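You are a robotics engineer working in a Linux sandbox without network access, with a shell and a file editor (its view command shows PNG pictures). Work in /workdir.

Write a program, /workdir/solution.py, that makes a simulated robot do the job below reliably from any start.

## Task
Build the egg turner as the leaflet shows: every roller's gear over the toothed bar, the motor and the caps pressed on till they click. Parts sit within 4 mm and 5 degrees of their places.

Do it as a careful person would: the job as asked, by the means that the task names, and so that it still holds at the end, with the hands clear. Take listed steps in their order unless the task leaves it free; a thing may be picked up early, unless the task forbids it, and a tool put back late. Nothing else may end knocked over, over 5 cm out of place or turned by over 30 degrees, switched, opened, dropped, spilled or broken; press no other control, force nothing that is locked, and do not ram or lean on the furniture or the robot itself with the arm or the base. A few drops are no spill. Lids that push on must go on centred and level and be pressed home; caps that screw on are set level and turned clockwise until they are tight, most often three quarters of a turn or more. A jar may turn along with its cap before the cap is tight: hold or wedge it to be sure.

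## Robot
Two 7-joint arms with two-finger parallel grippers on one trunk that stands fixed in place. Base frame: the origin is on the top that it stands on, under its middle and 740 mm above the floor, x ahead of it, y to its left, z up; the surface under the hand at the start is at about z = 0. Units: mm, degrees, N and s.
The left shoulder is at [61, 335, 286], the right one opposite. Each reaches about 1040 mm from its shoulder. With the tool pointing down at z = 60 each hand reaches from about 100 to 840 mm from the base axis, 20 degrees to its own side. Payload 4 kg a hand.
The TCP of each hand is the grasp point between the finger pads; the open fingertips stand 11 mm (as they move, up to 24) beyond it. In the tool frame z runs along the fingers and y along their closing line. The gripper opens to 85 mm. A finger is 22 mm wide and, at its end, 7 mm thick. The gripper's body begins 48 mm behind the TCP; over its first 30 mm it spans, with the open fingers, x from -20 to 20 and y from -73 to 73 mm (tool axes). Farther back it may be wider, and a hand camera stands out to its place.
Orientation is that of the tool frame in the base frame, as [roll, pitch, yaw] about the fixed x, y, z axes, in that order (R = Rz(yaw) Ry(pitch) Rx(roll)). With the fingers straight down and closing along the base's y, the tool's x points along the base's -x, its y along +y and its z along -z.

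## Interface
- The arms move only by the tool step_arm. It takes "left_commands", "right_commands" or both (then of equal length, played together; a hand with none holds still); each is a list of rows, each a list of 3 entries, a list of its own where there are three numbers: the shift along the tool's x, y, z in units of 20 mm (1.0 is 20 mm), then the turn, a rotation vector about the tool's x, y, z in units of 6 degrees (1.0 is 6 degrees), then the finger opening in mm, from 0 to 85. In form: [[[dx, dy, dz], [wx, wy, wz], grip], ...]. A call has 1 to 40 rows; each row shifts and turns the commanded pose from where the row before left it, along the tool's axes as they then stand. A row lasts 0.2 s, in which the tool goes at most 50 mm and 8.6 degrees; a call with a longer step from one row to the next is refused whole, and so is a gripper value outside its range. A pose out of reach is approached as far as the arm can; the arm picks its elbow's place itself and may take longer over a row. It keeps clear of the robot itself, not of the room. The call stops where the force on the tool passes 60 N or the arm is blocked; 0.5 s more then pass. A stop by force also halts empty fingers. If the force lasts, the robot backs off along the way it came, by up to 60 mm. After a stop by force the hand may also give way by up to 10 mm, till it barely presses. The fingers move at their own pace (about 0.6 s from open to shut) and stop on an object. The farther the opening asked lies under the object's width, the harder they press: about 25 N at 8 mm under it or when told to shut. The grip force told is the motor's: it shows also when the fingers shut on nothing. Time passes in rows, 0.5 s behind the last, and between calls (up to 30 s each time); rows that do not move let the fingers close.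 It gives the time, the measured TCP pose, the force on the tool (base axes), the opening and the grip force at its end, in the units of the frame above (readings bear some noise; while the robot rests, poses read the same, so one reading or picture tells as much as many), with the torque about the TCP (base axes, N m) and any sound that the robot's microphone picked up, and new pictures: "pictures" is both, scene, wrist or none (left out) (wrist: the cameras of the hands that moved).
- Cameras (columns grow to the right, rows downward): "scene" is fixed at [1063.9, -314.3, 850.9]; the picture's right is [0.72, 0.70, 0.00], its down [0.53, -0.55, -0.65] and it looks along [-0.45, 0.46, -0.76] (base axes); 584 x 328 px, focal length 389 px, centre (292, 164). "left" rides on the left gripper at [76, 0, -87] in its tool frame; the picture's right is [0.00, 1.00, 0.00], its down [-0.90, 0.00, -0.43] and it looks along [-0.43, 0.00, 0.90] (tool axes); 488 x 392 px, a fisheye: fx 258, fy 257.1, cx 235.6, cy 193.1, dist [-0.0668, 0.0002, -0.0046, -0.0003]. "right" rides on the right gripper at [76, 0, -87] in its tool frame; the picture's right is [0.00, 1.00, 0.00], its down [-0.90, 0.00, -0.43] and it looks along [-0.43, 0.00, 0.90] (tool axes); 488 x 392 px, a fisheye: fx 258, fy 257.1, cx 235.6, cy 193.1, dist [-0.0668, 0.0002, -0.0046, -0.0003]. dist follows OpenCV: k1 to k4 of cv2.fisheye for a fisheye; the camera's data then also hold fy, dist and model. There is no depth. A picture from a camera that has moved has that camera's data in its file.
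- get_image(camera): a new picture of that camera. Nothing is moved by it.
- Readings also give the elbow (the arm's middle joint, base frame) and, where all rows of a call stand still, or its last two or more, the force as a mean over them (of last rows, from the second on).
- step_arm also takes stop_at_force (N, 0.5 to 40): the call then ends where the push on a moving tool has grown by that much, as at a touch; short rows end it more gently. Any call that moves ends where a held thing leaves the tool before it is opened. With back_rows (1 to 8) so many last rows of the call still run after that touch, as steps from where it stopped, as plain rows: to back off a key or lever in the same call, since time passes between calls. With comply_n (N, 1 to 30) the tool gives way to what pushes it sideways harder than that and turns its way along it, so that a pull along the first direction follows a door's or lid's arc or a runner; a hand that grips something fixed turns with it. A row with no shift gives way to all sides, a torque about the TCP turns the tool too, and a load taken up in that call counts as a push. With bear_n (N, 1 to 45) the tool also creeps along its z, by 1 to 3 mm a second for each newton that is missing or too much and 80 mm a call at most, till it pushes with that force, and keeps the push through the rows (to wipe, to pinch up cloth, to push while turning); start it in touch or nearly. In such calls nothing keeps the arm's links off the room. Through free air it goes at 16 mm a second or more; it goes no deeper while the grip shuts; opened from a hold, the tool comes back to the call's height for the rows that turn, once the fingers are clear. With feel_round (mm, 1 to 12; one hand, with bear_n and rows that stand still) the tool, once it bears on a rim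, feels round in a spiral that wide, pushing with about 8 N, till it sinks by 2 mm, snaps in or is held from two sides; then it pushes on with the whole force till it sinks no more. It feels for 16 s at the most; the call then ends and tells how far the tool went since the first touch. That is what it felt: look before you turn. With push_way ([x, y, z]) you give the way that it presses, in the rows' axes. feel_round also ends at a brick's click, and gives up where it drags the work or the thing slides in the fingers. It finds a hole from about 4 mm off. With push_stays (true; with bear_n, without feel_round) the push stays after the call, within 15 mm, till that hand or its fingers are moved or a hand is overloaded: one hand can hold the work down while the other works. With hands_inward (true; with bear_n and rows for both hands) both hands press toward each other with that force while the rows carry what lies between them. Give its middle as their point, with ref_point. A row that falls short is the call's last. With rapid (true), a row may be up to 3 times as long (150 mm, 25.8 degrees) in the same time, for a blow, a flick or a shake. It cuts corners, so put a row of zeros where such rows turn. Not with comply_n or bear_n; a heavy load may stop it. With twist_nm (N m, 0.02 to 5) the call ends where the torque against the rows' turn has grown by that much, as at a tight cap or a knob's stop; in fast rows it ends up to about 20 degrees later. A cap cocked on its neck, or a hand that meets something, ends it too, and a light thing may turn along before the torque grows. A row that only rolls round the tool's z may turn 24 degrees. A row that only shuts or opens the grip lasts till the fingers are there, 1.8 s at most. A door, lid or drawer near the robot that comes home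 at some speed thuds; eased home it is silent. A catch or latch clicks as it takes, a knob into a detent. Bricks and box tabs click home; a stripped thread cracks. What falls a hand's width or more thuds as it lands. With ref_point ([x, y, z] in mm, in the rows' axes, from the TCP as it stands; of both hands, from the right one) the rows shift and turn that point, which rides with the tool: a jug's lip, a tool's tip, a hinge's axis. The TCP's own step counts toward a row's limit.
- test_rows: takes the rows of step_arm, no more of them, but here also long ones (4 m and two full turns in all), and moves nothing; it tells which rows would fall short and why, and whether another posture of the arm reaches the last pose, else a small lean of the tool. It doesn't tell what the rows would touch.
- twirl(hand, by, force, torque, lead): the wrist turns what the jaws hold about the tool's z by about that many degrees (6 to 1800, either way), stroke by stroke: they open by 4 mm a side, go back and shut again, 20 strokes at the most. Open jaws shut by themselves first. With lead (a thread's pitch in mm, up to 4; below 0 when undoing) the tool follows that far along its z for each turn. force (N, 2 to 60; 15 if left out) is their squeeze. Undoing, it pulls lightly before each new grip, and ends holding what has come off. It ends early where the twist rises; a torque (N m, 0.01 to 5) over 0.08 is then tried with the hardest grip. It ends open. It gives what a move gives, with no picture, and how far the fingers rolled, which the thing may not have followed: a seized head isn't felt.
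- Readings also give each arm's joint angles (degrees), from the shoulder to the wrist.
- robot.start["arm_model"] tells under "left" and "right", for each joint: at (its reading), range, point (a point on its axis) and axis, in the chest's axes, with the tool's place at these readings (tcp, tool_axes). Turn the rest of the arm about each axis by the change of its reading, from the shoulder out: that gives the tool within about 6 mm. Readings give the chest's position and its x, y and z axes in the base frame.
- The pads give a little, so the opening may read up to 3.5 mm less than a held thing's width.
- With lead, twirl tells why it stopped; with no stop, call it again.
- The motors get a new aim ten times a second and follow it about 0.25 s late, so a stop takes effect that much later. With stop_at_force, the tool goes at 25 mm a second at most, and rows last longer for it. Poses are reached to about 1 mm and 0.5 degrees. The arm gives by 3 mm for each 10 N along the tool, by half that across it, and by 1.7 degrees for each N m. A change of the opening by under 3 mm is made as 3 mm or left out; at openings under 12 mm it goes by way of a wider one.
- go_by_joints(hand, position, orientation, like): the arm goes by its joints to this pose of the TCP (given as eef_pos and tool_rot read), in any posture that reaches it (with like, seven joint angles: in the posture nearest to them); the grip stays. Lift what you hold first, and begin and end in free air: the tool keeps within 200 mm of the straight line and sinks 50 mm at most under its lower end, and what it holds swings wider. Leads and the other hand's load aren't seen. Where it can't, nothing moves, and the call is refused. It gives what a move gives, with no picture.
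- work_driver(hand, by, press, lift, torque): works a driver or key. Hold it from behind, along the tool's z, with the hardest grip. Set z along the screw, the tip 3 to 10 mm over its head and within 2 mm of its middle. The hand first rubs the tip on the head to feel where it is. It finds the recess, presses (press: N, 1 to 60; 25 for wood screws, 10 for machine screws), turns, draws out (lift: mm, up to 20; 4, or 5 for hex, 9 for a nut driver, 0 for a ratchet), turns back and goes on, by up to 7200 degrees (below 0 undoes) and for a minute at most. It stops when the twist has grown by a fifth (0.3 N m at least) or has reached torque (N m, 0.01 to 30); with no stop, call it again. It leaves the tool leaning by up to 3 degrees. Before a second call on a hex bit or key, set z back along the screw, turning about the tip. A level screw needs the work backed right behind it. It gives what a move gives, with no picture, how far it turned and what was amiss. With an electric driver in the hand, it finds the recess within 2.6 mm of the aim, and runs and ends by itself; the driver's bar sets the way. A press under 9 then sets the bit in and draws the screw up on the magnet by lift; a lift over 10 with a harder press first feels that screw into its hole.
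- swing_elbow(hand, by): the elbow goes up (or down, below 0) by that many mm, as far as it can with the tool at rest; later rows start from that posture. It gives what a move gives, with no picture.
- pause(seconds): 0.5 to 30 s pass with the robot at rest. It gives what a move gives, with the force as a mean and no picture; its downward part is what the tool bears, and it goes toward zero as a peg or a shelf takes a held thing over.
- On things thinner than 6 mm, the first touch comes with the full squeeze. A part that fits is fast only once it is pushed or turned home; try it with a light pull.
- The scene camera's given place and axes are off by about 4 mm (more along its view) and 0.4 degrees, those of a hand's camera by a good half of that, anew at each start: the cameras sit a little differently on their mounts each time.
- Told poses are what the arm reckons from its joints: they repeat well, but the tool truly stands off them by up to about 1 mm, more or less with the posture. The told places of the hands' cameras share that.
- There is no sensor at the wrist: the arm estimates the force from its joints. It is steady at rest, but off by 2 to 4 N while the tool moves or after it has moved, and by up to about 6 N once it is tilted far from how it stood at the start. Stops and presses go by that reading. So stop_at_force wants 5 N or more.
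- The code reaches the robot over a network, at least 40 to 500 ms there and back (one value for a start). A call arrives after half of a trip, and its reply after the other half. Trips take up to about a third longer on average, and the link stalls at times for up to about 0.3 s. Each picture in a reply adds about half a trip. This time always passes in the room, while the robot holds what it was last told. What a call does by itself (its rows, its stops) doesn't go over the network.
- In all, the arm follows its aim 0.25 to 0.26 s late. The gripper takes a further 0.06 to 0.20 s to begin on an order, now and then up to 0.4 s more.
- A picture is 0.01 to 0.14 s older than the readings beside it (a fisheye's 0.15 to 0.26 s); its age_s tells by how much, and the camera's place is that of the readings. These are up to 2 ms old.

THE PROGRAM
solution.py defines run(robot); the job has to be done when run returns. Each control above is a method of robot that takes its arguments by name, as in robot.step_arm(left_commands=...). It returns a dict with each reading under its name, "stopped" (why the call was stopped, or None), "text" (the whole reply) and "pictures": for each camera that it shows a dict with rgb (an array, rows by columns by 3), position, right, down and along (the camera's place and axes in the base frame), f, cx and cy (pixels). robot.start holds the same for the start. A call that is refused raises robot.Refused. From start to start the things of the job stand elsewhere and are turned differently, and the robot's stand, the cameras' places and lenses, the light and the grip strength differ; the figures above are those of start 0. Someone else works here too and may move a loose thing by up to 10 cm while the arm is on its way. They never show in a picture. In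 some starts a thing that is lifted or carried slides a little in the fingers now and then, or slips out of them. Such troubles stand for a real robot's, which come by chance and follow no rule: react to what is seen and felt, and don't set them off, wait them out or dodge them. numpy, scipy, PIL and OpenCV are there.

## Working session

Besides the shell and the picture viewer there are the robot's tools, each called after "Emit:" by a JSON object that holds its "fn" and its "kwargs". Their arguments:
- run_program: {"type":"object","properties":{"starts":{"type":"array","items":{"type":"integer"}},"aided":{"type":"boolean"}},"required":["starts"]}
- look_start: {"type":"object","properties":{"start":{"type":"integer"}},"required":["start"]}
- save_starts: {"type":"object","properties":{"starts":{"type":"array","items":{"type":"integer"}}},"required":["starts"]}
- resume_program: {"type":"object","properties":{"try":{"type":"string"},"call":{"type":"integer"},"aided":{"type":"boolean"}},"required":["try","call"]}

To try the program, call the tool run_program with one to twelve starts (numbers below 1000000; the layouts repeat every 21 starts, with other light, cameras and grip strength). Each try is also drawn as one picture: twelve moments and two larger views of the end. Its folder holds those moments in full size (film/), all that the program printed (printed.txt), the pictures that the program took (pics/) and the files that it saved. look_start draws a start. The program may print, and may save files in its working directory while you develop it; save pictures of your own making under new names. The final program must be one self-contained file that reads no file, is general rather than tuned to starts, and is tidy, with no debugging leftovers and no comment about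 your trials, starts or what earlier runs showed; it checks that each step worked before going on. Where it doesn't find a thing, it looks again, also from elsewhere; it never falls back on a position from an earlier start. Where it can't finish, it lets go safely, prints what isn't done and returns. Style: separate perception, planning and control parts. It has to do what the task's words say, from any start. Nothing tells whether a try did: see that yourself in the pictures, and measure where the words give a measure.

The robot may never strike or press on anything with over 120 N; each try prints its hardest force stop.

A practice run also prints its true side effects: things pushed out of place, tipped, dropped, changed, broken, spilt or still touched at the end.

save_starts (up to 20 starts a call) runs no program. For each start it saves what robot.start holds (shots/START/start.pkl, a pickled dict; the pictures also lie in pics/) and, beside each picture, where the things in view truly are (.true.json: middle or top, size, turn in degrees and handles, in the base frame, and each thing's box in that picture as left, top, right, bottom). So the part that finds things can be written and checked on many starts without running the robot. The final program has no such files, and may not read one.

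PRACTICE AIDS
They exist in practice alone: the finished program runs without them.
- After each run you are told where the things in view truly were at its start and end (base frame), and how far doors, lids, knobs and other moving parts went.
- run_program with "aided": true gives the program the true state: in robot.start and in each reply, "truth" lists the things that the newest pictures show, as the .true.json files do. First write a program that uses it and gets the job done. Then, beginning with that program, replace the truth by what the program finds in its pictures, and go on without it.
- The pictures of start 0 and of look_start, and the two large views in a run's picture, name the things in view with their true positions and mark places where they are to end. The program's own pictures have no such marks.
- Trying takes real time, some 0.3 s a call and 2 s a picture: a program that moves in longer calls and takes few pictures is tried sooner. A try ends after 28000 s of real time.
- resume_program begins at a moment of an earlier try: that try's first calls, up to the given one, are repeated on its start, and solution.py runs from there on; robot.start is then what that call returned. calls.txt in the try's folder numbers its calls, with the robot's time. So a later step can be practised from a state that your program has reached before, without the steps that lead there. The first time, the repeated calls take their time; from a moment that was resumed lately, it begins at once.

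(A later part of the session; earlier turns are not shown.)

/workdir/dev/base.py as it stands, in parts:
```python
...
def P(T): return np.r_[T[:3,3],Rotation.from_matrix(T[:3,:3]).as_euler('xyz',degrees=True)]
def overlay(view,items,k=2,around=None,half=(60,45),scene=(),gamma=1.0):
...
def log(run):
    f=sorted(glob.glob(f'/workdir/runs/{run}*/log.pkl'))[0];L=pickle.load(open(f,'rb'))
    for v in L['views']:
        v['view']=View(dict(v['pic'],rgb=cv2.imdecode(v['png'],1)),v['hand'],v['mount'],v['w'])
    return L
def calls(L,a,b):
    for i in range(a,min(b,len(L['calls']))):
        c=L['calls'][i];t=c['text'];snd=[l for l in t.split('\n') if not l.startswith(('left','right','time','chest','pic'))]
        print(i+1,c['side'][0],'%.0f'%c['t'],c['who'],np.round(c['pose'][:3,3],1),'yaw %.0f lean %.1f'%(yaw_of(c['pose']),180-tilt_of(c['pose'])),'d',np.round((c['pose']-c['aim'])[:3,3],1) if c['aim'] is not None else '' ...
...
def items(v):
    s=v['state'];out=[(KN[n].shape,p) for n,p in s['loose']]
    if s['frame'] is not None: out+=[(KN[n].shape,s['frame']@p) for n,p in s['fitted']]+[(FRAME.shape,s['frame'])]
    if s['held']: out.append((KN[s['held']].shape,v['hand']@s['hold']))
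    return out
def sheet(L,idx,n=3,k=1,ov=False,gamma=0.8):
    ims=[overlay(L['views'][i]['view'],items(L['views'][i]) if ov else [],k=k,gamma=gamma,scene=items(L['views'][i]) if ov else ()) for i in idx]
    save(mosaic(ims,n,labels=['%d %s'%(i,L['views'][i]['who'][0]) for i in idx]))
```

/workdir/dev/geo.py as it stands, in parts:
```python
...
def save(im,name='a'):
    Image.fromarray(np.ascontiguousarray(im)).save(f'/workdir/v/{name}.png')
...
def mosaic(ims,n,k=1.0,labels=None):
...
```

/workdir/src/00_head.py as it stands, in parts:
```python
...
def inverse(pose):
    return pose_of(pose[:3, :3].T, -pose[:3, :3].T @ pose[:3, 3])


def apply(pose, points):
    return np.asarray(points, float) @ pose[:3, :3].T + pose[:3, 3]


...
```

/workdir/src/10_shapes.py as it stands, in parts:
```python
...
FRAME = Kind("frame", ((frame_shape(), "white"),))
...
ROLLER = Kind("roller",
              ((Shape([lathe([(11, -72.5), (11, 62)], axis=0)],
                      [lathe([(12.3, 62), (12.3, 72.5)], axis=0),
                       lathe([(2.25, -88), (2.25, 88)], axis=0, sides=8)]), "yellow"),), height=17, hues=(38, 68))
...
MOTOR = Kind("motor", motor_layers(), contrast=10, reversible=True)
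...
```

Emit:
{"fn": "run_program", "kwargs": {"starts": [0,14,3], "aided": true}}

```text
start 0: the program ran to its end; ended at 582 s after 210 calls; force stops 0; side effects: none; picture: runs/011_start0/film.png
truly, at the start (base frame, mm): toothed bar middle [581.0, 380.0, 41.0], turned 180.0 degrees; egg roller middle [710.0, -135.0, 26.0], turned 180.0 degrees; egg roller middle [658.0, -135.0, 26.0], turned 180.0 degrees; egg roller middle [606.0, -135.0, 26.0], turned 180.0 degrees; egg roller middle [554.0, -135.0, 26.0], turned 180.0 degrees; egg roller middle [502.0, -135.0, 26.0], turned 180.0 degrees; egg roller middle [450.0, -135.0, 26.0], turned 180.0 degrees; keeper strip middle [580.0, 430.0, 23.0], turned 180.0 degrees; lane divider middle [580.0, 532.0, 24.0], turned 180.0 degrees; keeper strip middle [580.0, 482.0, 23.0], turned 180.0 degrees; lane divider middle [580.0, 578.0, 24.0], turned 180.0 degrees; drive arm middle [690.0, 300.0, 22.0], turned 90.0 degrees; push cap middle [662.0, -22.0, 17.0], turned -104.0 degrees; push cap middle [609.0, -22.0, 17.0], turned 85.0 degrees; push cap middle [757.0, 59.0, 8.0], turned 86.0 degrees; push cap middle [758.0, 156.0, 8.0], turned -93.0 degrees
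truly, at the end (base frame, mm): toothed bar middle [462.0, 172.0, 35.0], turned 90.0 degrees; egg roller middle [532.0, 60.0, 33.0], turned 90.0 degrees; egg roller middle [532.0, 96.0, 33.0], turned 90.0 degrees; egg roller middle [532.0, 132.0, 33.0], turned 90.0 degrees; egg roller middle [531.0, 239.0, 33.0], turned 90.0 degrees; egg roller middle [532.0, 203.0, 33.0], turned 90.0 degrees; egg roller middle [531.0, 167.0, 33.0], turned 90.0 degrees; keeper strip middle [580.0, 430.0, 23.0], turned 180.0 degrees; lane divider middle [580.0, 532.0, 24.0], turned 180.0 degrees; keeper strip middle [580.0, 482.0, 23.0], turned 180.0 degrees; lane divider middle [580.0, 578.0, 24.0], turned 180.0 degrees; drive arm middle [690.0, 300.0, 22.0], turned 90.0 degrees; push cap middle [662.0, -22.0, 17.0], turned -104.0 degrees; push cap middle [609.0, -22.0, 17.0], turned 85.0 degrees; push cap middle [757.0, 59.0, 8.0], turned 86.0 degrees; push cap middle [758.0, 156.0, 8.0], turned -93.0 degrees
there is no way to take the roller.
[c208 v87 t579] recover 
Traceback (most recent call last):
  File "solution.py", line 1709, in run
    try: _run(robot)
         ~~~~^^^^^^^
  File "solution.py", line 1665, in run
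    Job(robot).run()
    ~~~~~~~~~~~~~~^^
  File "solution.py", line 1660, in run
    self.build(kind)
    ~~~~~~~~~~^^^^^^
  File "solution.py", line 1655, in build
    raise Trouble(f"the {kind.name} couldn't be fitted")
<run_path>.Trouble: the roller couldn't be fitted
cpu 146

start 14: the program ran to its end; ended at 1002 s after 475 calls; force stops 0; side effects: none; picture: runs/011_start14/film.png
truly, at the start (base frame, mm): toothed bar middle [580.0, 380.0, 41.0], turned -180.0 degrees; egg roller middle [711.0, -135.0, 26.0], turned -180.0 degrees; egg roller middle [659.0, -135.0, 26.0], turned -180.0 degrees; egg roller middle [607.0, -135.0, 26.0], turned -180.0 degrees; egg roller middle [555.0, -135.0, 26.0], turned -180.0 degrees; egg roller middle [503.0, -135.0, 26.0], turned -180.0 degrees; egg roller middle [451.0, -135.0, 26.0], turned -180.0 degrees; keeper strip middle [580.0, 430.0, 23.0], turned -180.0 degrees; lane divider middle [580.0, 532.0, 24.0], turned -180.0 degrees; keeper strip middle [580.0, 482.0, 23.0], turned -180.0 degrees; lane divider middle [580.0, 578.0, 24.0], turned -180.0 degrees; drive arm middle [690.0, 300.0, 22.0], turned 90.0 degrees; push cap middle [588.0, -4.0, 17.0], turned -178.0 degrees; push cap middle [630.0, -7.0, 17.0], turned -38.0 degrees; push cap middle [761.0, 224.0, 8.0], turned 87.0 degrees; push cap middle [751.0, 375.0, 8.0], turned -50.0 degrees
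truly, at the end (base frame, mm): toothed bar middle [463.0, 172.0, 35.0], turned 90.0 degrees; egg roller middle [532.0, 59.0, 33.0], turned 90.0 degrees; egg roller middle [532.0, 95.0, 33.0], turned 90.0 degrees; egg roller middle [533.0, 132.0, 33.0], turned 90.0 degrees; egg roller middle [531.0, 240.0, 33.0], turned 90.0 degrees; egg roller middle [532.0, 203.0, 33.0], turned 90.0 degrees; egg roller middle [532.0, 167.0, 33.0], turned 90.0 degrees; keeper strip middle [449.0, 149.0, 47.0], turned 90.0 degrees; lane divider middle [580.0, 532.0, 24.0], turned -180.0 degrees; keeper strip middle [613.0, 150.0, 47.0], turned 90.0 degrees; lane divider middle [580.0, 578.0, 24.0], turned -180.0 degrees; drive arm middle [690.0, 300.0, 22.0], turned 90.0 degrees; push cap middle [613.0, 267.0, 59.0], turned -103.0 degrees; push cap middle [449.0, 267.0, 59.0], turned -9.0 degrees; push cap middle [613.0, 33.0, 59.0], turned -130.0 degrees; push cap middle [449.0, 33.0, 59.0], turned -24.0 degrees
he fingers didn't shut on the motor.
[c473 v154 t999] recover 
Traceback (most recent call last):
  File "solution.py", line 1709, in run
    try: _run(robot)
         ~~~~^^^^^^^
  File "solution.py", line 1665, in run
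    Job(robot).run()
    ~~~~~~~~~~~~~~^^
  File "solution.py", line 1660, in run
    self.build(kind)
    ~~~~~~~~~~^^^^^^
  File "solution.py", line 1655, in build
    raise Trouble(f"the {kind.name} couldn't be fitted")
<run_path>.Trouble: the motor couldn't be fitted
cpu 80

start 3: the program ran to its end; ended at 1066 s after 484 calls; force stops 0; side effects: none; picture: runs/011_start3/film.png
truly, at the start (base frame, mm): toothed bar middle [631.0, 330.0, 41.0], turned 180.0 degrees; egg roller middle [760.0, -185.0, 26.0], turned 180.0 degrees; egg roller middle [708.0, -185.0, 26.0], turned 180.0 degrees; egg roller middle [656.0, -185.0, 26.0], turned 180.0 degrees; egg roller middle [604.0, -185.0, 26.0], turned 180.0 degrees; egg roller middle [552.0, -185.0, 26.0], turned 180.0 degrees; egg roller middle [500.0, -185.0, 26.0], turned 180.0 degrees; keeper strip middle [630.0, 380.0, 23.0], turned 180.0 degrees; lane divider middle [630.0, 482.0, 24.0], turned 180.0 degrees; keeper strip middle [630.0, 432.0, 23.0], turned 180.0 degrees; lane divider middle [630.0, 528.0, 24.0], turned 180.0 degrees; drive arm middle [740.0, 250.0, 22.0], turned 90.0 degrees; push cap middle [765.0, -63.0, 17.0], turned -17.0 degrees; push cap middle [780.0, 156.0, 17.0], turned 160.0 degrees; push cap middle [723.0, -20.0, 17.0], turned -63.0 degrees; push cap middle [759.0, 292.0, 17.0], turned -76.0 degrees
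truly, at the end (base frame, mm): toothed bar middle [513.0, 124.0, 35.0], turned 90.0 degrees; egg roller middle [583.0, 9.0, 33.0], turned 90.0 degrees; egg roller middle [582.0, 45.0, 33.0], turned 90.0 degrees; egg roller middle [582.0, 82.0, 33.0], turned 90.0 degrees; egg roller middle [582.0, 118.0, 33.0], turned 90.0 degrees; egg roller middle [583.0, 154.0, 33.0], turned 90.0 degrees; egg roller middle [581.0, 189.0, 33.0], turned 90.0 degrees; keeper strip middle [499.0, 100.0, 47.0], turned 90.0 degrees; lane divider middle [630.0, 482.0, 24.0], turned 180.0 degrees; keeper strip middle [663.0, 100.0, 47.0], turned 90.0 degrees; lane divider middle [630.0, 528.0, 24.0], turned 180.0 degrees; drive arm middle [740.0, 250.0, 22.0], turned 90.0 degrees; push cap middle [663.0, -17.0, 59.0], turned -31.0 degrees; push cap middle [499.0, 216.0, 59.0], turned 170.0 degrees; push cap middle [663.0, 217.0, 59.0], turned -32.0 degrees; push cap middle [499.0, -18.0, 59.0], turned -61.0 degrees
 fingers didn't shut on the motor.
[c482 v169 t1064] recover 
Traceback (most recent call last):
  File "solution.py", line 1709, in run
    try: _run(robot)
         ~~~~^^^^^^^
  File "solution.py", line 1665, in run
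    Job(robot).run()
    ~~~~~~~~~~~~~~^^
  File "solution.py", line 1660, in run
    self.build(kind)
    ~~~~~~~~~~^^^^^^
  File "solution.py", line 1655, in build
    raise Trouble(f"the {kind.name} couldn't be fitted")
<run_path>.Trouble: the motor couldn't be fitted
cpu 124
```

```bash
cd /workdir; grep -v held runs/011_start0/printed.txt | cut -c1-150 | head -60; echo; tail -n +50 runs/011_start14/printed.txt | cut -c1-150 | head -75
```

```text
[c16 v13 t98] pick left toothed bar cost 0.0 [580. 380.  19.]
  down toothed bar [-0.2 -1.2  0.5] [0.3 0.1 0.8] False
  gap 2.8236002031481493
  check toothed bar 0.99 139 [-1.4  0.2  0.2  0.   0.4  0. ] 1.8
[c33 v19 t133] pick left roller cost 0.0 [ 555. -136.   24.]
  down roller [-0.1  0.5 -0.8] [0.7 1.3 1. ] False
  gap 2.1990653696366835
  check roller 1.0 115 [-0.3 -0.1 -1.2  0.  -0.2  0.2] 1.6
[c51 v25 t165] pick left roller cost 0.0 [ 502. -136.   24.]
  down roller [ 0.3  0.1 -0.3] [-0.6  1.8  0.7] False
  gap 0.9766436442128592
  check roller 1.0 115 [-1.3 -0.2 -1.   0.  -0.3  0. ] 2.0
[c67 v31 t195] pick left roller cost 0.0 [ 451. -135.   26.]
  down roller [ 0.  -0.1  0.2] [0.2 1.  2. ] False
  gap 0.9044922562027945
  check roller 1.0 115 [-0.6 -0.2 -0.7  0.  -0.3 -0.1] 1.3
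[c84 v37 t228] pick right roller cost 0.0 [ 606. -137.   25.]
  down roller [ 0.2 -0.  -0.4] [0.4 1.3 0.3] False
  gap 1.0808122629015895
  check roller 1.0 115 [-0.9 -0.4 -0.7  0.  -0.2 -0.1] 1.4
[c100 v43 t259] pick right roller cost 0.0 [ 658. -136.   26.]
  down roller [-0.2 -0.1  0. ] [ 0.   1.4 -0.3] False
  gap 1.1000128379880412
  check roller 0.97 115 [-1.4 -0.4 -0.7  0.  -0.5  0. ] 2.1
[c114 v49 t287] pick right roller cost 0.0 [ 710. -136.   26.]
[c119 v50 t295] recover 
[c124 v51 t302] pick right roller cost 0.0 [ 709. -130.   36.]
Trouble: the fingers didn't shut on the roller.
[c131 v52 t312] recover 
[c134 v53 t316] pick right roller cost 0.0 [ 710. -131.   33.]
  down roller [0.1 0.4 4.3] [-1.1  0.1  1.2] True
Trouble: the roller didn't go down into its place.
[c144 v56 t336] recover 
  down roller [-0.4 -0.1  2.8] [-0.4  1.1  1.1] True
  gap 4.738205374022824
Trouble: the roller didn't go down into its place.
[c151 v59 t347] recover 
  down roller [2.3 1.3 7.5] [-0.4 -0.4  6.8] True
Trouble: the roller didn't go down into its place.
[c159 v61 t360] recover 
Trouble: there is no way to take the roller.
[c164 v62 t366] recover 
[c166 v62 t369] survey 
Trouble: there is no way to take the roller.
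[c172 v67 t408] recover 
[c174 v67 t410] survey 
Trouble: there is no way to take the roller.
[c181 v72 t449] recover 
[c183 v72 t452] survey 
Trouble: there is no way to take the roller.
[c190 v77 t490] recover 
[c192 v77 t493] survey 
Trouble: there is no way to take the roller.
[c199 v82 t538] recover 
[c201 v82 t540] survey 
Trouble: there is no way to take the roller.
[c208 v87 t579] recover 
Traceback (most recent call last):
  File "solution.py", line 1709, in run
    try: _run(robot)

[c130 v53 t316] recover 
  held 0.95 96 [ 2.5 -0.   0.1 -0.  -0.5 -0. ]
  held 0.93 96 [-0.5  0.  -0.  -0.  -0.   0. ]
  down roller [ 0.1 -0.4 15.9] [-0.7  1.1  0. ] True
Trouble: the roller didn't go down into its place.
[c138 v55 t327] recover 
  held 0.94 98 [ 0.3 -0.  -0.2 -0.   0.5  0.1]
  held 0.94 98 [-0.6 -0.   0.1 -0.   0.1  0.1]
  down roller [ 0.6  0.1 16.4] [-0.6 -0.2  2.3] True
Trouble: the roller didn't go down into its place.
[c145 v57 t337] recover 
[c147 v57 t340] set_down 
[c152 v58 t352] pick right roller cost 0.0 [ 549. -119.   20.]
  held 0.95 97 [ 0.2 -0.2  0.  -0.  -0.2  0.1]
  held 0.95 98 [-0.6  0.   0.1 -0.   0.2  0. ]
  down roller [ 0.2 -0.1 15. ] [-1.1  1.4 -0.5] True
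Trouble: the roller didn't go down into its place.
[c165 v61 t375] recover 
  held 0.93 98 [ 0.3 -0.   0.  -0.   0.1 -0. ]
  held 0.95 98 [-0.   0.   0.  -0.   0.   0.1]
  down roller [-0.2  0.7 -0.5] [ 0.1  0.4 -0.4] False
  held 0.73 97 [-3.  -0.   0.1 -0.   1.1  0.1]
  gap 4.069397909890961
Trouble: the roller didn't go down into its place.
[c174 v64 t389] recover 
  held 0.91 97 [ 2.8 -0.   0.   0.  -1.  -0.1]
  held 0.94 98 [-0.1  0.  -0.1 -0.   0.  -0. ]
  down roller [-0.2  0.6 -0.3] [-0.7  0.6 -0.4] False
  held 0.8 99 [-3.1 -0.   0.1 -0.   1.1  0.1]
  gap 3.330770578228487
Trouble: the roller didn't go down into its place.
[c182 v67 t401] recover 
[c184 v67 t405] set_down 
[c189 v68 t418] pick right roller cost 0.0 [ 546. -118.   21.]
  held 0.97 96 [-1.9 -0.2  1.  -0.  -0.2  0.1]
  held 0.97 96 [-0.1 -0.   0.6 -0.  -0.2  0. ]
  down roller [ 0.1 -0.  -0.2] [-0.6  0.6  1.6] False
  held 0.73 91 [-1.9  0.   0.1 -0.   0.7  0. ]
  gap 2.388170330487372
  check roller 1.0 115 [-0.  -0.3 -1.1  0.  -0.1  0.1] 1.3
[c208 v74 t456] pick left keeper strip cost 0.0 [580. 430.  23.]
  held 0.99 139 [-0.1 -0.1 -0.4 -0.   0.1 -0. ]
  held 0.99 140 [-0.  -0.  -0.3 -0.  -0.   0. ]
  down keeper strip [-0.3 -0.4  0.4] [-1.1  0.2  2.4] False
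  held 0.98 140 [ 0.  -0.  -0.3 -0.  -0.1  0.1]
  gap 0.9911499060992311
  check keeper strip 0.99 273 [ 0.3 -0.1  0.3  0.   1.1 -0.2] 2.9
[c225 v80 t486] pick left keeper strip cost 0.0 [580. 482.  23.]
  held 1.0 139 [ 0.3 -0.   0.1 -0.  -0.3  0.1]
  held 1.0 139 [ 0.   0.  -0.1 -0.  -0.1  0. ]
  down keeper strip [ 0.6  0.5 -0.2] [-1.1 -2.3 -1.2] False
  held 0.99 139 [ 0.2  0.1 -0.   0.  -0.4 -0. ]
  gap 1.269300616410634
  check keeper strip 0.93 273 [ 0.9 -0.1 -0.6 -0.   0.8  0.4] 2.6
[c243 v87 t520] pick left cap cost 0.0 [630.  -7.  16.]
  held 0.96 25 [-0.2  0.1 -0.4  0.   0.   0. ]
  held 0.92 25 [ 0.1 -0.1 -0.3  0.   0.   0. ]
  down cap [0.3 0.1 7.2] [-2.2 -1.3  0.3] True
  pressed 1 [-0.4  0.5 -0.3] [-1.1 -0.9  0.1]
  check cap 1.0 48 [ 0.2 -0.1 -0.1  0.   0.  -0. ] 0.2
[c262 v93 t556] pick left cap cost 0.0 [588.  -4.  17.]
  held 1.0 22 [-0.1  0.1 -0.3 -0.   0.   0. ]
  held 1.0 22 [ 0.1  0.1 -0.2 -0.   0.   0. ]
  down cap [0.3 0.3 1.1] [-0.1 -1.   1.8] False
  pressed 1 [ 0.6 -0.1 -0.2] [-1.6 -0.8  5.7]
  check cap 1.0 48 [ 0.2  0.2  0.   0.   0.  -0. ] 0.3
[c282 v99 t592] pick left cap cost 7.0 [751. 374.   9.]
[c289 v100 t606] set_down 
[c295 v102 t623] pick left cap cost 3.1 [582. 399.  18.]
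[c300 v103 t632] set_down 
[c306 v105 t650] pick left cap cost 0.0 [580. 398.  16.]
  held 0.96 25 [-0.3  0.1 -0.2 -0.   0.   0. ]
  held 0.92 25 [ 0.  -0.  -0.1 -0.   0.   0. ]
  down cap [-0.4 -0.   0.5] [ 0.5 -1.5  0.2] False
  pressed 1 [ 0.  -0.1 -1. ] [ 0.3 -0.2  3.2]
```

```bash
cd /workdir; ls -l --time-style=full-iso runs/010_start0 runs/011_start*/ | grep -E 'runs|log.pkl|film.png|printed|calls' | cut -c24-; ls -l --time-style=full-iso runs/011_start3/pics | sed -n '2,3p;$p' | cut -c24-;  ls -l --time-style=full-iso runs/009*/printed.txt | cut -c24-; tail -n +125 runs/011_start14/printed.txt | cut -c1-150 | head -30; sed -n 40,52p runs/011_start14/printed.txt; cd dev; cat > t.py <<'EOF'
from base import *
L=log('011_start0');calls(L,113,146)
sheet(L,[47,48,49,50,51,52,53,54,55],3)
EOF
python t.py
```

```text
t     3645 1970-01-01 00:00:00.000000000 +0000 calls.txt
t  1773510 1970-01-01 00:00:00.000000000 +0000 film.png
t 21776321 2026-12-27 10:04:45.304884429 +0000 log.pkl
t     5978 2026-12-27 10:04:45.304884429 +0000 printed.txt

t     4293 1970-01-01 00:00:00.000000000 +0000 calls.txt
t  1740140 1970-01-01 00:00:00.000000000 +0000 film.png
t 25730789 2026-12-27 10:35:19.840951480 +0000 log.pkl
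t     6187 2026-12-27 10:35:19.840951480 +0000 printed.txt

t     9860 1970-01-01 00:00:00.000000000 +0000 calls.txt
t  1710363 1970-01-01 00:00:00.000000000 +0000 film.png
t 45703770 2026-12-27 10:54:12.108992863 +0000 log.pkl
t    10269 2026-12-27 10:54:12.108992863 +0000 printed.txt

t    10073 1970-01-01 00:00:00.000000000 +0000 calls.txt
t  1697900 1970-01-01 00:00:00.000000000 +0000 film.png
t 47061511 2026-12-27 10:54:53.720994384 +0000 log.pkl
t    11180 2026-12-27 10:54:53.720994384 +0000 printed.txt
t    271 1970-01-01 00:00:00.000000000 +0000 000_left.json
t 263277 1970-01-01 00:00:00.000000000 +0000 000_left.png
t 228854 1970-01-01 00:00:00.000000000 +0000 529_left.png
t 2185 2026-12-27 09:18:40.878462177 +0000 runs/009_start0/printed.txt
t 2185 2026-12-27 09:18:43.872783501 +0000 runs/009_start1/printed.txt
t 2185 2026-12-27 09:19:16.526865183 +0000 runs/009_start10/printed.txt
t 2185 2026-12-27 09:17:57.092781791 +0000 runs/009_start13/printed.txt
t 2179 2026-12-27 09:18:44.277188895 +0000 runs/009_start14/printed.txt
t 2185 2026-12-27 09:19:16.912784708 +0000 runs/009_start18/printed.txt
t 2184 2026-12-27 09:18:02.305897606 +0000 runs/009_start19/printed.txt
t 2185 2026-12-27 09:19:12.664784553 +0000 runs/009_start2/printed.txt
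t 2185 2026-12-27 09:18:39.419073304 +0000 runs/009_start3/printed.txt
t 2185 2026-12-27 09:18:08.720782216 +0000 runs/009_start4/printed.txt
t 2185 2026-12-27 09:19:17.200784719 +0000 runs/009_start5/printed.txt
t 2185 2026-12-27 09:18:04.004782044 +0000 runs/009_start8/printed.txt
  check cap 1.0 48 [ 0.4 -0.2 -0.1  0.   0.  -0. ] 0.5
[c324 v111 t686] pick left cap cost 1.2 [761. 224.   9.]
[c329 v112 t695] set_down 
[c335 v114 t709] pick left cap cost 3.1 [582. 400.  18.]
[c340 v115 t718] set_down 
[c346 v117 t737] pick left cap cost 0.0 [580. 398.  16.]
  held 0.96 25 [-0.1 -0.  -0.2  0.   0.   0. ]
  held 1.0 25 [ 0.2  0.1 -0.3  0.   0.   0. ]
  down cap [-0.1  0.1  1. ] [ 0.  -1.3  3.1] False
  pressed 1 [-0.1 -0.1 -0.4] [-1.2 -0.4  6.1]
  check cap 0.96 48 [ 0.2  0.5  0.3  0.   0.  -0. ] 0.7
[c366 v123 t774] pick left motor cost 0.0 [695. 201.   9.]
Trouble: the fingers didn't shut on the motor.
[c373 v124 t788] recover 
[c377 v126 t795] pick left motor cost 0.0 [695. 202.   9.]
Trouble: the fingers didn't shut on the motor.
[c384 v127 t809] recover 
[c388 v129 t817] pick left motor cost 0.0 [696. 201.   9.]
Trouble: the fingers didn't shut on the motor.
[c395 v130 t831] recover 
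[c399 v132 t838] pick left motor cost 0.0 [696. 201.   9.]
Trouble: the fingers didn't shut on the motor.
[c404 v133 t850] recover 
[c408 v135 t860] pick left motor cost 0.0 [697. 200.  10.]
Trouble: the fingers didn't shut on the motor.
[c413 v136 t872] recover 
[c417 v138 t880] pick left motor cost 0.0 [697. 200.   9.]
Trouble: the fingers didn't shut on the motor.
[c423 v139 t893] recover 
[c427 v141 t902] pick left motor cost 0.0 [698. 199.  10.]
  held 1.0 91 [-1.2  0.1 -0.1 -0.   0.6  0. ]
  gap 1.9341450226399746
  check roller 1.0 115 [-0.4 -0.5 -1.1  0.  -0.1 -0.3] 1.4
[c117 v49 t293] pick right roller cost 0.0 [ 710. -136.   24.]
  held 0.96 96 [ 0.5 -0.2  0.  -0.  -0.7 -0.1]
  held 0.94 96 [-0.2 -0.  -0.  -0.  -0.   0.1]
  down roller [ 0.1 -0.  -0.8] [-0.1  1.2  0.4] False
  held 0.73 96 [-2.4  0.  -0.   0.   0.8  0.1]
  gap 3.1293955897640173
Trouble: the roller didn't go down into its place.
[c130 v53 t316] recover 
  held 0.95 96 [ 2.5 -0.   0.1 -0.  -0.5 -0. ]
  held 0.93 96 [-0.5  0.  -0.  -0.  -0.   0. ]
114 r 287 go<travel [ 709.6 -129.1  166.6] yaw 90 lean 0.3 d [-0.9 -0.9 -1.5] w 85.2 F [-0.8  1.  -0.9] 
115 r 289 go<travel [ 709.6 -125.6   70.2] yaw 90 lean 0.7 d [-0.1  0.5  0.3] w 32.5 F [-0.3 -0.4 -0.9] 
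116 r 290 go<settle [ 709.9 -127.1   66.8] yaw 90 lean 0.7 d [-0.1 -0.3  0.2] w 32.5 F [-0.9  0.  -0.7] 
117 r 292 feel<pick [ 710.1 -126.7   46.1] yaw 90 lean 0.7 d [ 0.1  0.1 -0.3] w 32.5 F [0.7 0.4 0.3] 
118 r 294 pick<g [ 710.  -126.6   46.1] yaw 90 lean 0.3 d [-0.1  0.1  0. ] w 21.5 F [ 0.6  0.6 -0.1] 
119 r 295 go<pick [ 709.5 -127.    66.1] yaw 90 lean 0.3 d [-0.5 -0.4  0. ] w 0.0 F [-0.1  0.7 -1.1] stopped in row 3 (right hand): the held thing left the tool; the commanded pose is now the measured one
120 r 296 let_go<recover [ 709.5 -126.9   66. ] yaw 90 lean 0.3 d [ 0.   0.1 -0.1] w 32.0 F [-0.1  0.9 -0.9] 
121 r 298 let_go<recover [ 709.6 -126.6   91.7] yaw 90 lean 0.4 d [0.1 0.3 0.7] w 32.0 F [-0.1  1.1  0.1] 
122 r 299 recover<g [ 709.7 -126.7  106.4] yaw 90 lean 0.4 d [ 0.1 -0.1 -0.3] w 32.0 F [-0.4  0.5  0. ] 
123 r 300 recover<g [ 709.4 -126.7  138.4] yaw 90 lean 0.3 d [-0.3  0.  -1.6] w 32.0 F [ 0.4  0.2 -2.1] 
124 r 302 go<travel [ 709.5 -130.1  183.4] yaw 90 lean 0.1 d [-0.  -0.8  1.1] w 85.2 F [ 0.3  0.5 -0.7] 
125 r 304 go<travel [ 708.7 -120.3   80.1] yaw 90 lean 0.3 d [0.  0.1 0.2] w 32.0 F [ 0.9  0.  -0.3] 
126 r 305 go<settle [ 708.8 -120.    75.9] yaw 90 lean 0.3 d [ 0.1  0.9 -0.1] w 32.0 F [ 0.1 -0.3 -0.3] 
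127 r 306 go<settle [ 709.1 -121.8   76.2] yaw 90 lean 0.3 d [ 0.4 -0.9  0.2] w 32.0 F [-0.1 -0.5 -0.2] 
128 r 307 go<settle [ 708.  -120.7   75.1] yaw 90 lean 0.3 d [-0.7  0.2 -0.9] w 32.0 F [-0.3 -0.7  0.1] 
129 r 309 feel<pick [ 708.8 -120.5   55.9] yaw 90 lean 0.3 d [0.1 0.4 0.1] w 32.0 F [ 0.2  0.1 -0.5] 
130 r 310 pick<g [ 710.2 -120.2   60.4] yaw 90 lean 0.0 d [1.4 0.3 4.5] w 0.0 F [0.3 0.  4.6] 
131 r 312 pick<g [ 710.2 -120.2   60.4] yaw 90 lean 0.0 d [0. 0. 0.] w 32.0 F [ 0.3  0.2 -0.6] 
132 r 313 recover<g [ 709.1 -120.7   71.3] yaw 90 lean 0.0 d [-1.1 -0.5 -4.1] w 32.0 F [ 0.2  0.3 -0.5] 
133 r 314 recover<g [ 708.8 -120.9  139.8] yaw 90 lean 0.0 d [-0.3 -0.2 -0.2] w 32.0 F [-0.2  0.6  0.1] 
134 r 316 go<travel [ 709.6 -123.6  178.4] yaw 90 lean 0.1 d [ 0.9 -0.5  0.5] w 85.2 F [-0.1  0.7  0.3] 
135 r 318 go<travel [ 709.  -121.1   76.9] yaw 90 lean 0.4 d [-0.7  0.1 -0.8] w 32.0 F [-1.3  0.1  0. ] 
136 r 319 go<settle [ 709.7 -120.8   73.7] yaw 90 lean 0.1 d [-0.2 -0.2  1. ] w 32.0 F [-0.6  1.  -0.7] 
137 r 321 feel<pick [ 710.2 -120.6   51.4] yaw 90 lean 0.4 d [ 0.3  0.  -0.5] w 32.0 F [-0.5  0.6  0.2] 
138 r 322 pick<g [ 710.  -120.5   51.4] yaw 90 lean 0.4 d [-0.2  0.1  0. ] w 20.8 F [-0.6  0.5 -0.1] 
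139 r 324 go<pick [ 710.1 -120.7   72.3] yaw 90 lean 0.4 d [ 0.1 -0.2  0.9] w 20.8 F [-0.1  1.5 -1. ] 
140 r 328 go<travel [539.6  59.5 112.4] yaw 0 lean 0.3 d [ 0.2  0.2 -0.8] w 20.5 F [-0.4  0.  -0.6] 
141 r 331 go<look [544.6  59.4  84.3] yaw 0 lean 5.1 d [0.7 0.1 0.2] w 18.8 F [-0.5  0.5  0.5] 
142 r 332 go<settle [543.1  59.3  83.3] yaw 1 lean 4.7 d [-0.4  0.2  0.3] w 18.8 F [-0.6  0.8  0.6] 
143 r 333 go<settle [543.5  59.   83. ] yaw 0 lean 5.1 d [ 0.  -0.1  0. ] w 18.8 F [-0.9  0.1  0.6] 
144 r 336 feel<lower [543.6  59.5  61.3] yaw 1 lean 4.6 d [0.1 0.4 4.8] w 18.8 F [-1.1  0.1  1.2] stopped in row 12 (right hand): the force on the tool changed by as much as was asked; the commanded pose now lies on the row's line, as far along as the tool got
145 r 337 recover<g [543.6  60.1  76.1] yaw 1 lean 4.7 d [ 0.   0.6 -0.2] w 18.8 F [-0.7  1.  -0.6] 
146 r 338 recover<g [543.2  58.6 140.1] yaw 1 lean 4.6 d [-0.4 -1.5  0.1] w 18.8 F [-0.2  1.8 -0.1] 
```

View /workdir/v/a.png

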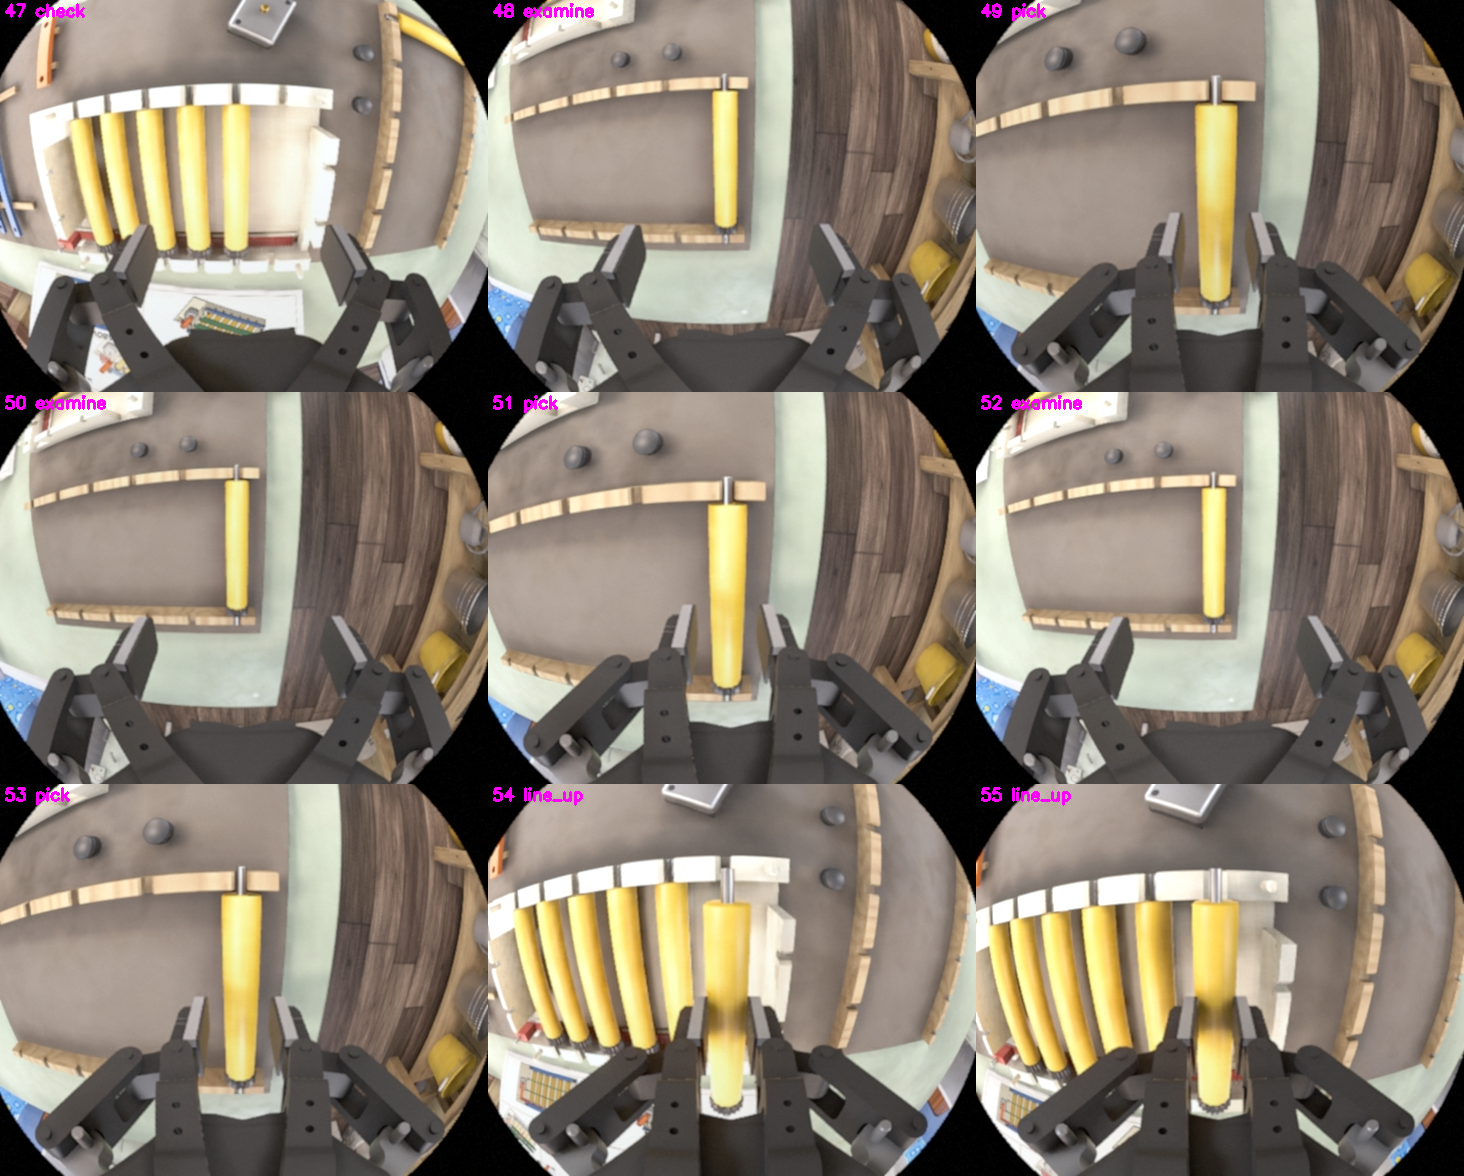

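```bash
cd /workdir/dev; cat > t.py <<'EOF'
from base import *
L=log('011_start14');calls(L,366,372)
V=L['views']
for i in range(44,75):
    v=V[i];s=v['state'];print(i,v['who'][0],v['side'][0],P(s['frame'])[[0,1,2,5]],[t['centre'] for t in v['truth'] if t['name']=='toothed bar'], P(inverse(s['frame'])@v['hand']@s['hold']) if s['held'] else '')
ims=[]
for i in (51,52,54,56,63,71):
    v=V[i];s=V[i+1]['state'];it=[(ROLLER.shape,v['hand']@s['hold']),(FRAME.shape,s['frame'])]
    ims.append(overlay(v['view'],it,k=5,around=apply(v['hand']@s['hold'],(-72,0,0)),half=(55,45),scene=it))
save(mosaic(ims,3))
EOF
python t.py
```

```text
367 l 779 go<travel [694.6 201.8  81.2] yaw 33 lean 1.6 d [0.5 0.3 0.8] w 60.3 F [ 0.3 -0.9 -0.7] 
368 l 781 go<settle [693.8 202.1  77.1] yaw 33 lean 1.0 d [-0.4  0.5 -0.3] w 60.3 F [ 0.8 -2.1 -0.8] 
369 l 782 go<settle [694.  201.2  78. ] yaw 33 lean 1.6 d [-0.2 -0.4  0.6] w 60.3 F [ 0.3 -2.  -0.3] 
370 l 783 go<settle [694.8 201.4  76.3] yaw 33 lean 1.4 d [ 0.6 -0.2 -1.1] w 60.3 F [-0.2 -1.9 -0.6] 
371 l 785 feel<pick [694.  202.1  46.1] yaw 33 lean 1.3 d [-0.2  0.5  0.1] w 60.3 F [-0.3 -0.8  0.6] 
372 l 787 pick<g [694.1 202.   46.6] yaw 33 lean 1.3 d [ 0.1 -0.1  0.5] w 50.4 F [-0.3 -0.8  0.4] 
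44 line_up r [530.07 149.48  10.45  89.8 ] [[462.0, 172.0, 35.0]] [-53.58  -0.42  81.62  -0.02   0.1   90.  ]
45 line_up r [530.21 149.85  10.37  89.84] [[462.0, 172.0, 35.0]] [-54.54  -0.19  50.7   -0.12  -0.44  89.9 ]
46 insert r [530.3  149.97  10.5   89.85] [[462.0, 172.0, 35.0]] [-53.9    0.25  22.54  -0.02   0.3   89.86]
47 check r [530.3  149.97  10.5   89.85] [[462.0, 172.0, 35.0]] 
48 examine r [530.25 149.9   10.47  89.84] [[462.0, 172.0, 35.0]] 
49 pick r [530.25 149.9   10.47  89.84] [[462.0, 172.0, 35.0]] 
50 line_up r [530.25 149.9   10.47  89.84] [[462.0, 172.0, 35.0]] [-90.12   0.51  81.51  -0.02  -0.1   90.06]
51 line_up r [530.88 150.03  10.53  89.81] [[462.0, 172.0, 35.0]] [-89.8    0.34  50.14  -0.02  -0.01  90.25]
52 insert r [530.52 150.02  10.48  89.89] [[462.0, 172.0, 35.0]] [-90.2   -0.21  21.79   0.38   0.24  90.09]
53 line_up r [530.52 150.02  10.48  89.89] [[462.0, 172.0, 35.0]] [-89.78  -0.64  82.15  -0.02   0.03  89.53]
54 line_up r [530.55 150.04  10.55  89.91] [[462.0, 172.0, 35.0]] [-90.42  -0.39  50.63  -0.42  -0.1   89.92]
55 line_up r [530.81 149.93  10.46  89.82] [[462.0, 172.0, 35.0]] [-90.03  -0.63  82.32   0.08  -0.03  89.99]
56 line_up r [530.57 149.84  10.45  89.87] [[462.0, 172.0, 35.0]] [-89.35   0.58  50.44  -0.32   0.07  89.89]
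57 examine r [530.53 150.    10.48  89.85] [[462.0, 172.0, 35.0]] 
58 pick r [530.53 150.    10.48  89.85] [[462.0, 172.0, 35.0]] 
59 line_up r [530.53 150.    10.48  89.85] [[462.0, 172.0, 35.0]] [-90.56   0.28  81.3    0.08  -0.2   90.15]
60 line_up r [530.49 149.85  10.42  89.88] [[462.0, 172.0, 35.0]] [-90.45  -0.16  51.05   0.28   0.23  89.97]
61 line_up r [530.42 149.85  10.47  89.82] [[462.0, 172.0, 35.0]] [-89.32   0.43  82.2    0.08  -0.11  90.09]
62 line_up r [530.51 150.02  10.39  89.9 ] [[462.0, 172.0, 35.0]] [-90.84  -0.68  50.56   0.08  -0.04  89.95]
63 insert r [530.66 149.66  10.4   89.79] [[462.0, 172.0, 35.0]] [-89.26   0.13  22.05  -0.22   0.28  89.99]
64 line_up r [530.66 149.66  10.4   89.79] [[462.0, 172.0, 35.0]] [-89.53  -0.45  82.54  -0.31  -0.05  89.92]
65 line_up r [530.52 150.14  10.49  89.83] [[462.0, 172.0, 35.0]] [-90.52  -0.1   50.4    0.09   0.07  89.97]
66 insert r [530.58 149.73  10.29  89.85] [[462.0, 172.0, 35.0]] [-89.31   0.23  22.73  -0.31  -0.33  89.95]
67 examine r [530.58 149.73  10.29  89.85] [[462.0, 172.0, 35.0]] 
68 pick r [530.58 149.73  10.29  89.85] [[462.0, 172.0, 35.0]] 
69 line_up r [530.58 149.73  10.29  89.85] [[462.0, 172.0, 35.0]] [-90.44  -0.14  82.76  -0.12  -0.1   90.25]
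70 line_up r [530.8  149.73  10.3   89.82] [[462.0, 172.0, 35.0]] [-89.75   0.78  50.44   0.18   0.16  89.81]
71 insert r [530.43 149.83  10.32  89.88] [[462.0, 172.0, 35.0]] [-90.01   0.14  22.23  -0.12  -0.05  90.2 ]
72 check r [530.43 149.83  10.32  89.88] [[462.0, 172.0, 35.0]] 
73 examine l [530.55 149.89  10.29  89.84] [[462.0, 172.0, 35.0]] 
74 pick l [530.55 149.89  10.29  89.84] [[462.0, 172.0, 35.0]] 
```

View /workdir/v/a.png

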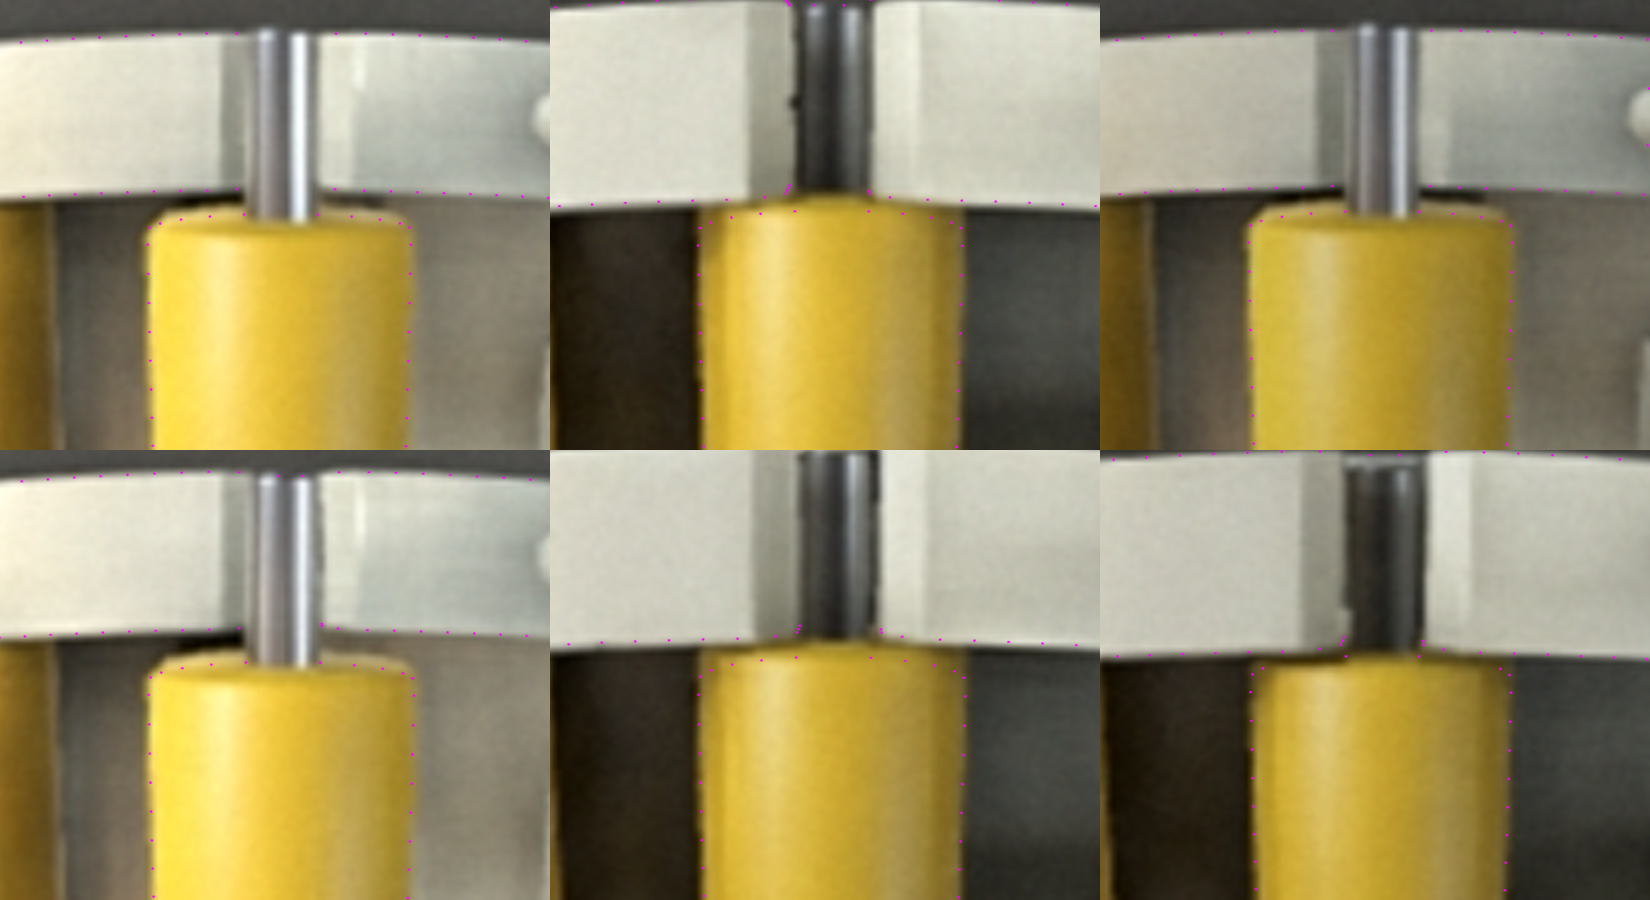

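```bash
cd /workdir/dev; cat > t.py <<'EOF'
from base import *
for r in ('010','011_start0','011_start14','011_start3'):
    L=log(r);seen={}
    for i,v in enumerate(L['views']):
        for t in v['truth']:
            if t['name'] not in seen or 'motor' in t['name']: seen[t['name']]=(i,t)
    print(r,[ (i,t) for n,(i,t) in seen.items() if 'motor' in n or 'frame' in n], [P(p) for n,p in v['state']['loose'] if n=='motor'])
print(seen)
print([c['w'] for c in L['calls'] if c['who'].startswith('pick')][-12:])
L=log('011_start14');V=L['views'];ims=[]
for i in (121,122,123,124,125,126):
    v=V[i];p=[p for n,p in V[i+1]['state']['loose'] if n=='motor'][0]
    ims.append(overlay(v['view'],[(MOTOR.shape,p)],k=4,around=apply(p,(0,0,20)),half=(65,55),gamma=0.7))
save(mosaic(ims,3))
EOF
python t.py
```

```text
010 [] [array([682.46,  76.03,   8.81,   0.64,  -1.5 ,  64.94])]
011_start0 [] [array([682.67,  73.71,   9.62,  -0.6 ,   2.02,  65.11])]
011_start14 [] [array([698.54, 198.19,   9.25,  -1.43,  -1.61,  37.19])]
011_start3 [(161, {'name': 'turner motor', 'centre': [525.0, -181.0, 31.0], 'size': [40.0, 50.0, 43.0], 'yaw': -57.0, 'tilt': 0, 'foot_top_z': [9.0, 52.0]})] [array([ 524.59, -182.39,    8.68,   -0.54,   -1.67,  -54.65])]
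{'toothed bar': (0, {'name': 'toothed bar', 'centre': [631.0, 330.0, 41.0], 'size': [277.0, 11.0, 43.0], 'yaw': 180.0, 'tilt': 0, 'foot_top_z': [19.0, 62.0]}), 'egg roller': (0, {'name': 'egg roller', 'centre': [760.0, -185.0, 26.0], 'size': [25.0, 176.0, 25.0], 'yaw': 180.0, 'tilt': 11, 'foot_top_z': [11.0, 41.0]}), 'keeper strip': (0, {'name': 'keeper strip', 'centre': [630.0, 380.0, 23.0], 'size': [260.0, 16.0, 8.0], 'yaw': 180.0, 'tilt': 0, 'foot_top_z': [19.0, 27.0]}), 'lane divider': (0, {'name': 'lane divider', 'centre': [630.0, 482.0, 24.0], 'size': [260.0, 4.0, 29.0], 'yaw': 180.0, 'tilt': 0, 'foot_top_z': [9.0, 38.0]}), 'drive arm': (0, {'name': 'drive arm', 'centre': [740.0, 250.0, 22.0], 'size': [18.0, 86.0, 9.0], 'yaw': 90.0, 'tilt': 0, 'foot_top_z': [17.0, 26.0]}), 'push cap': (0, {'name': 'push cap', 'centre': [765.0, -63.0, 17.0], 'size': [17.0, 17.0, 15.0], 'yaw': -17.0, 'tilt': 0, 'foot_top_z': [9.0, 24.0]}), 'turner motor': (161, {'name': 'turner motor', 'centre': [525.0, -181.0, 31.0], 'size': [40.0, 50.0, 43.0], 'yaw': -57.0, 'tilt': 0, 'foot_top_z': [9.0, 52.0]})}
[50.4, 60.5, 50.4, 60.8, 50.7, 60.8, 50.4, 60.5, 50.4, 60.5, 50.4, 60.5]
```

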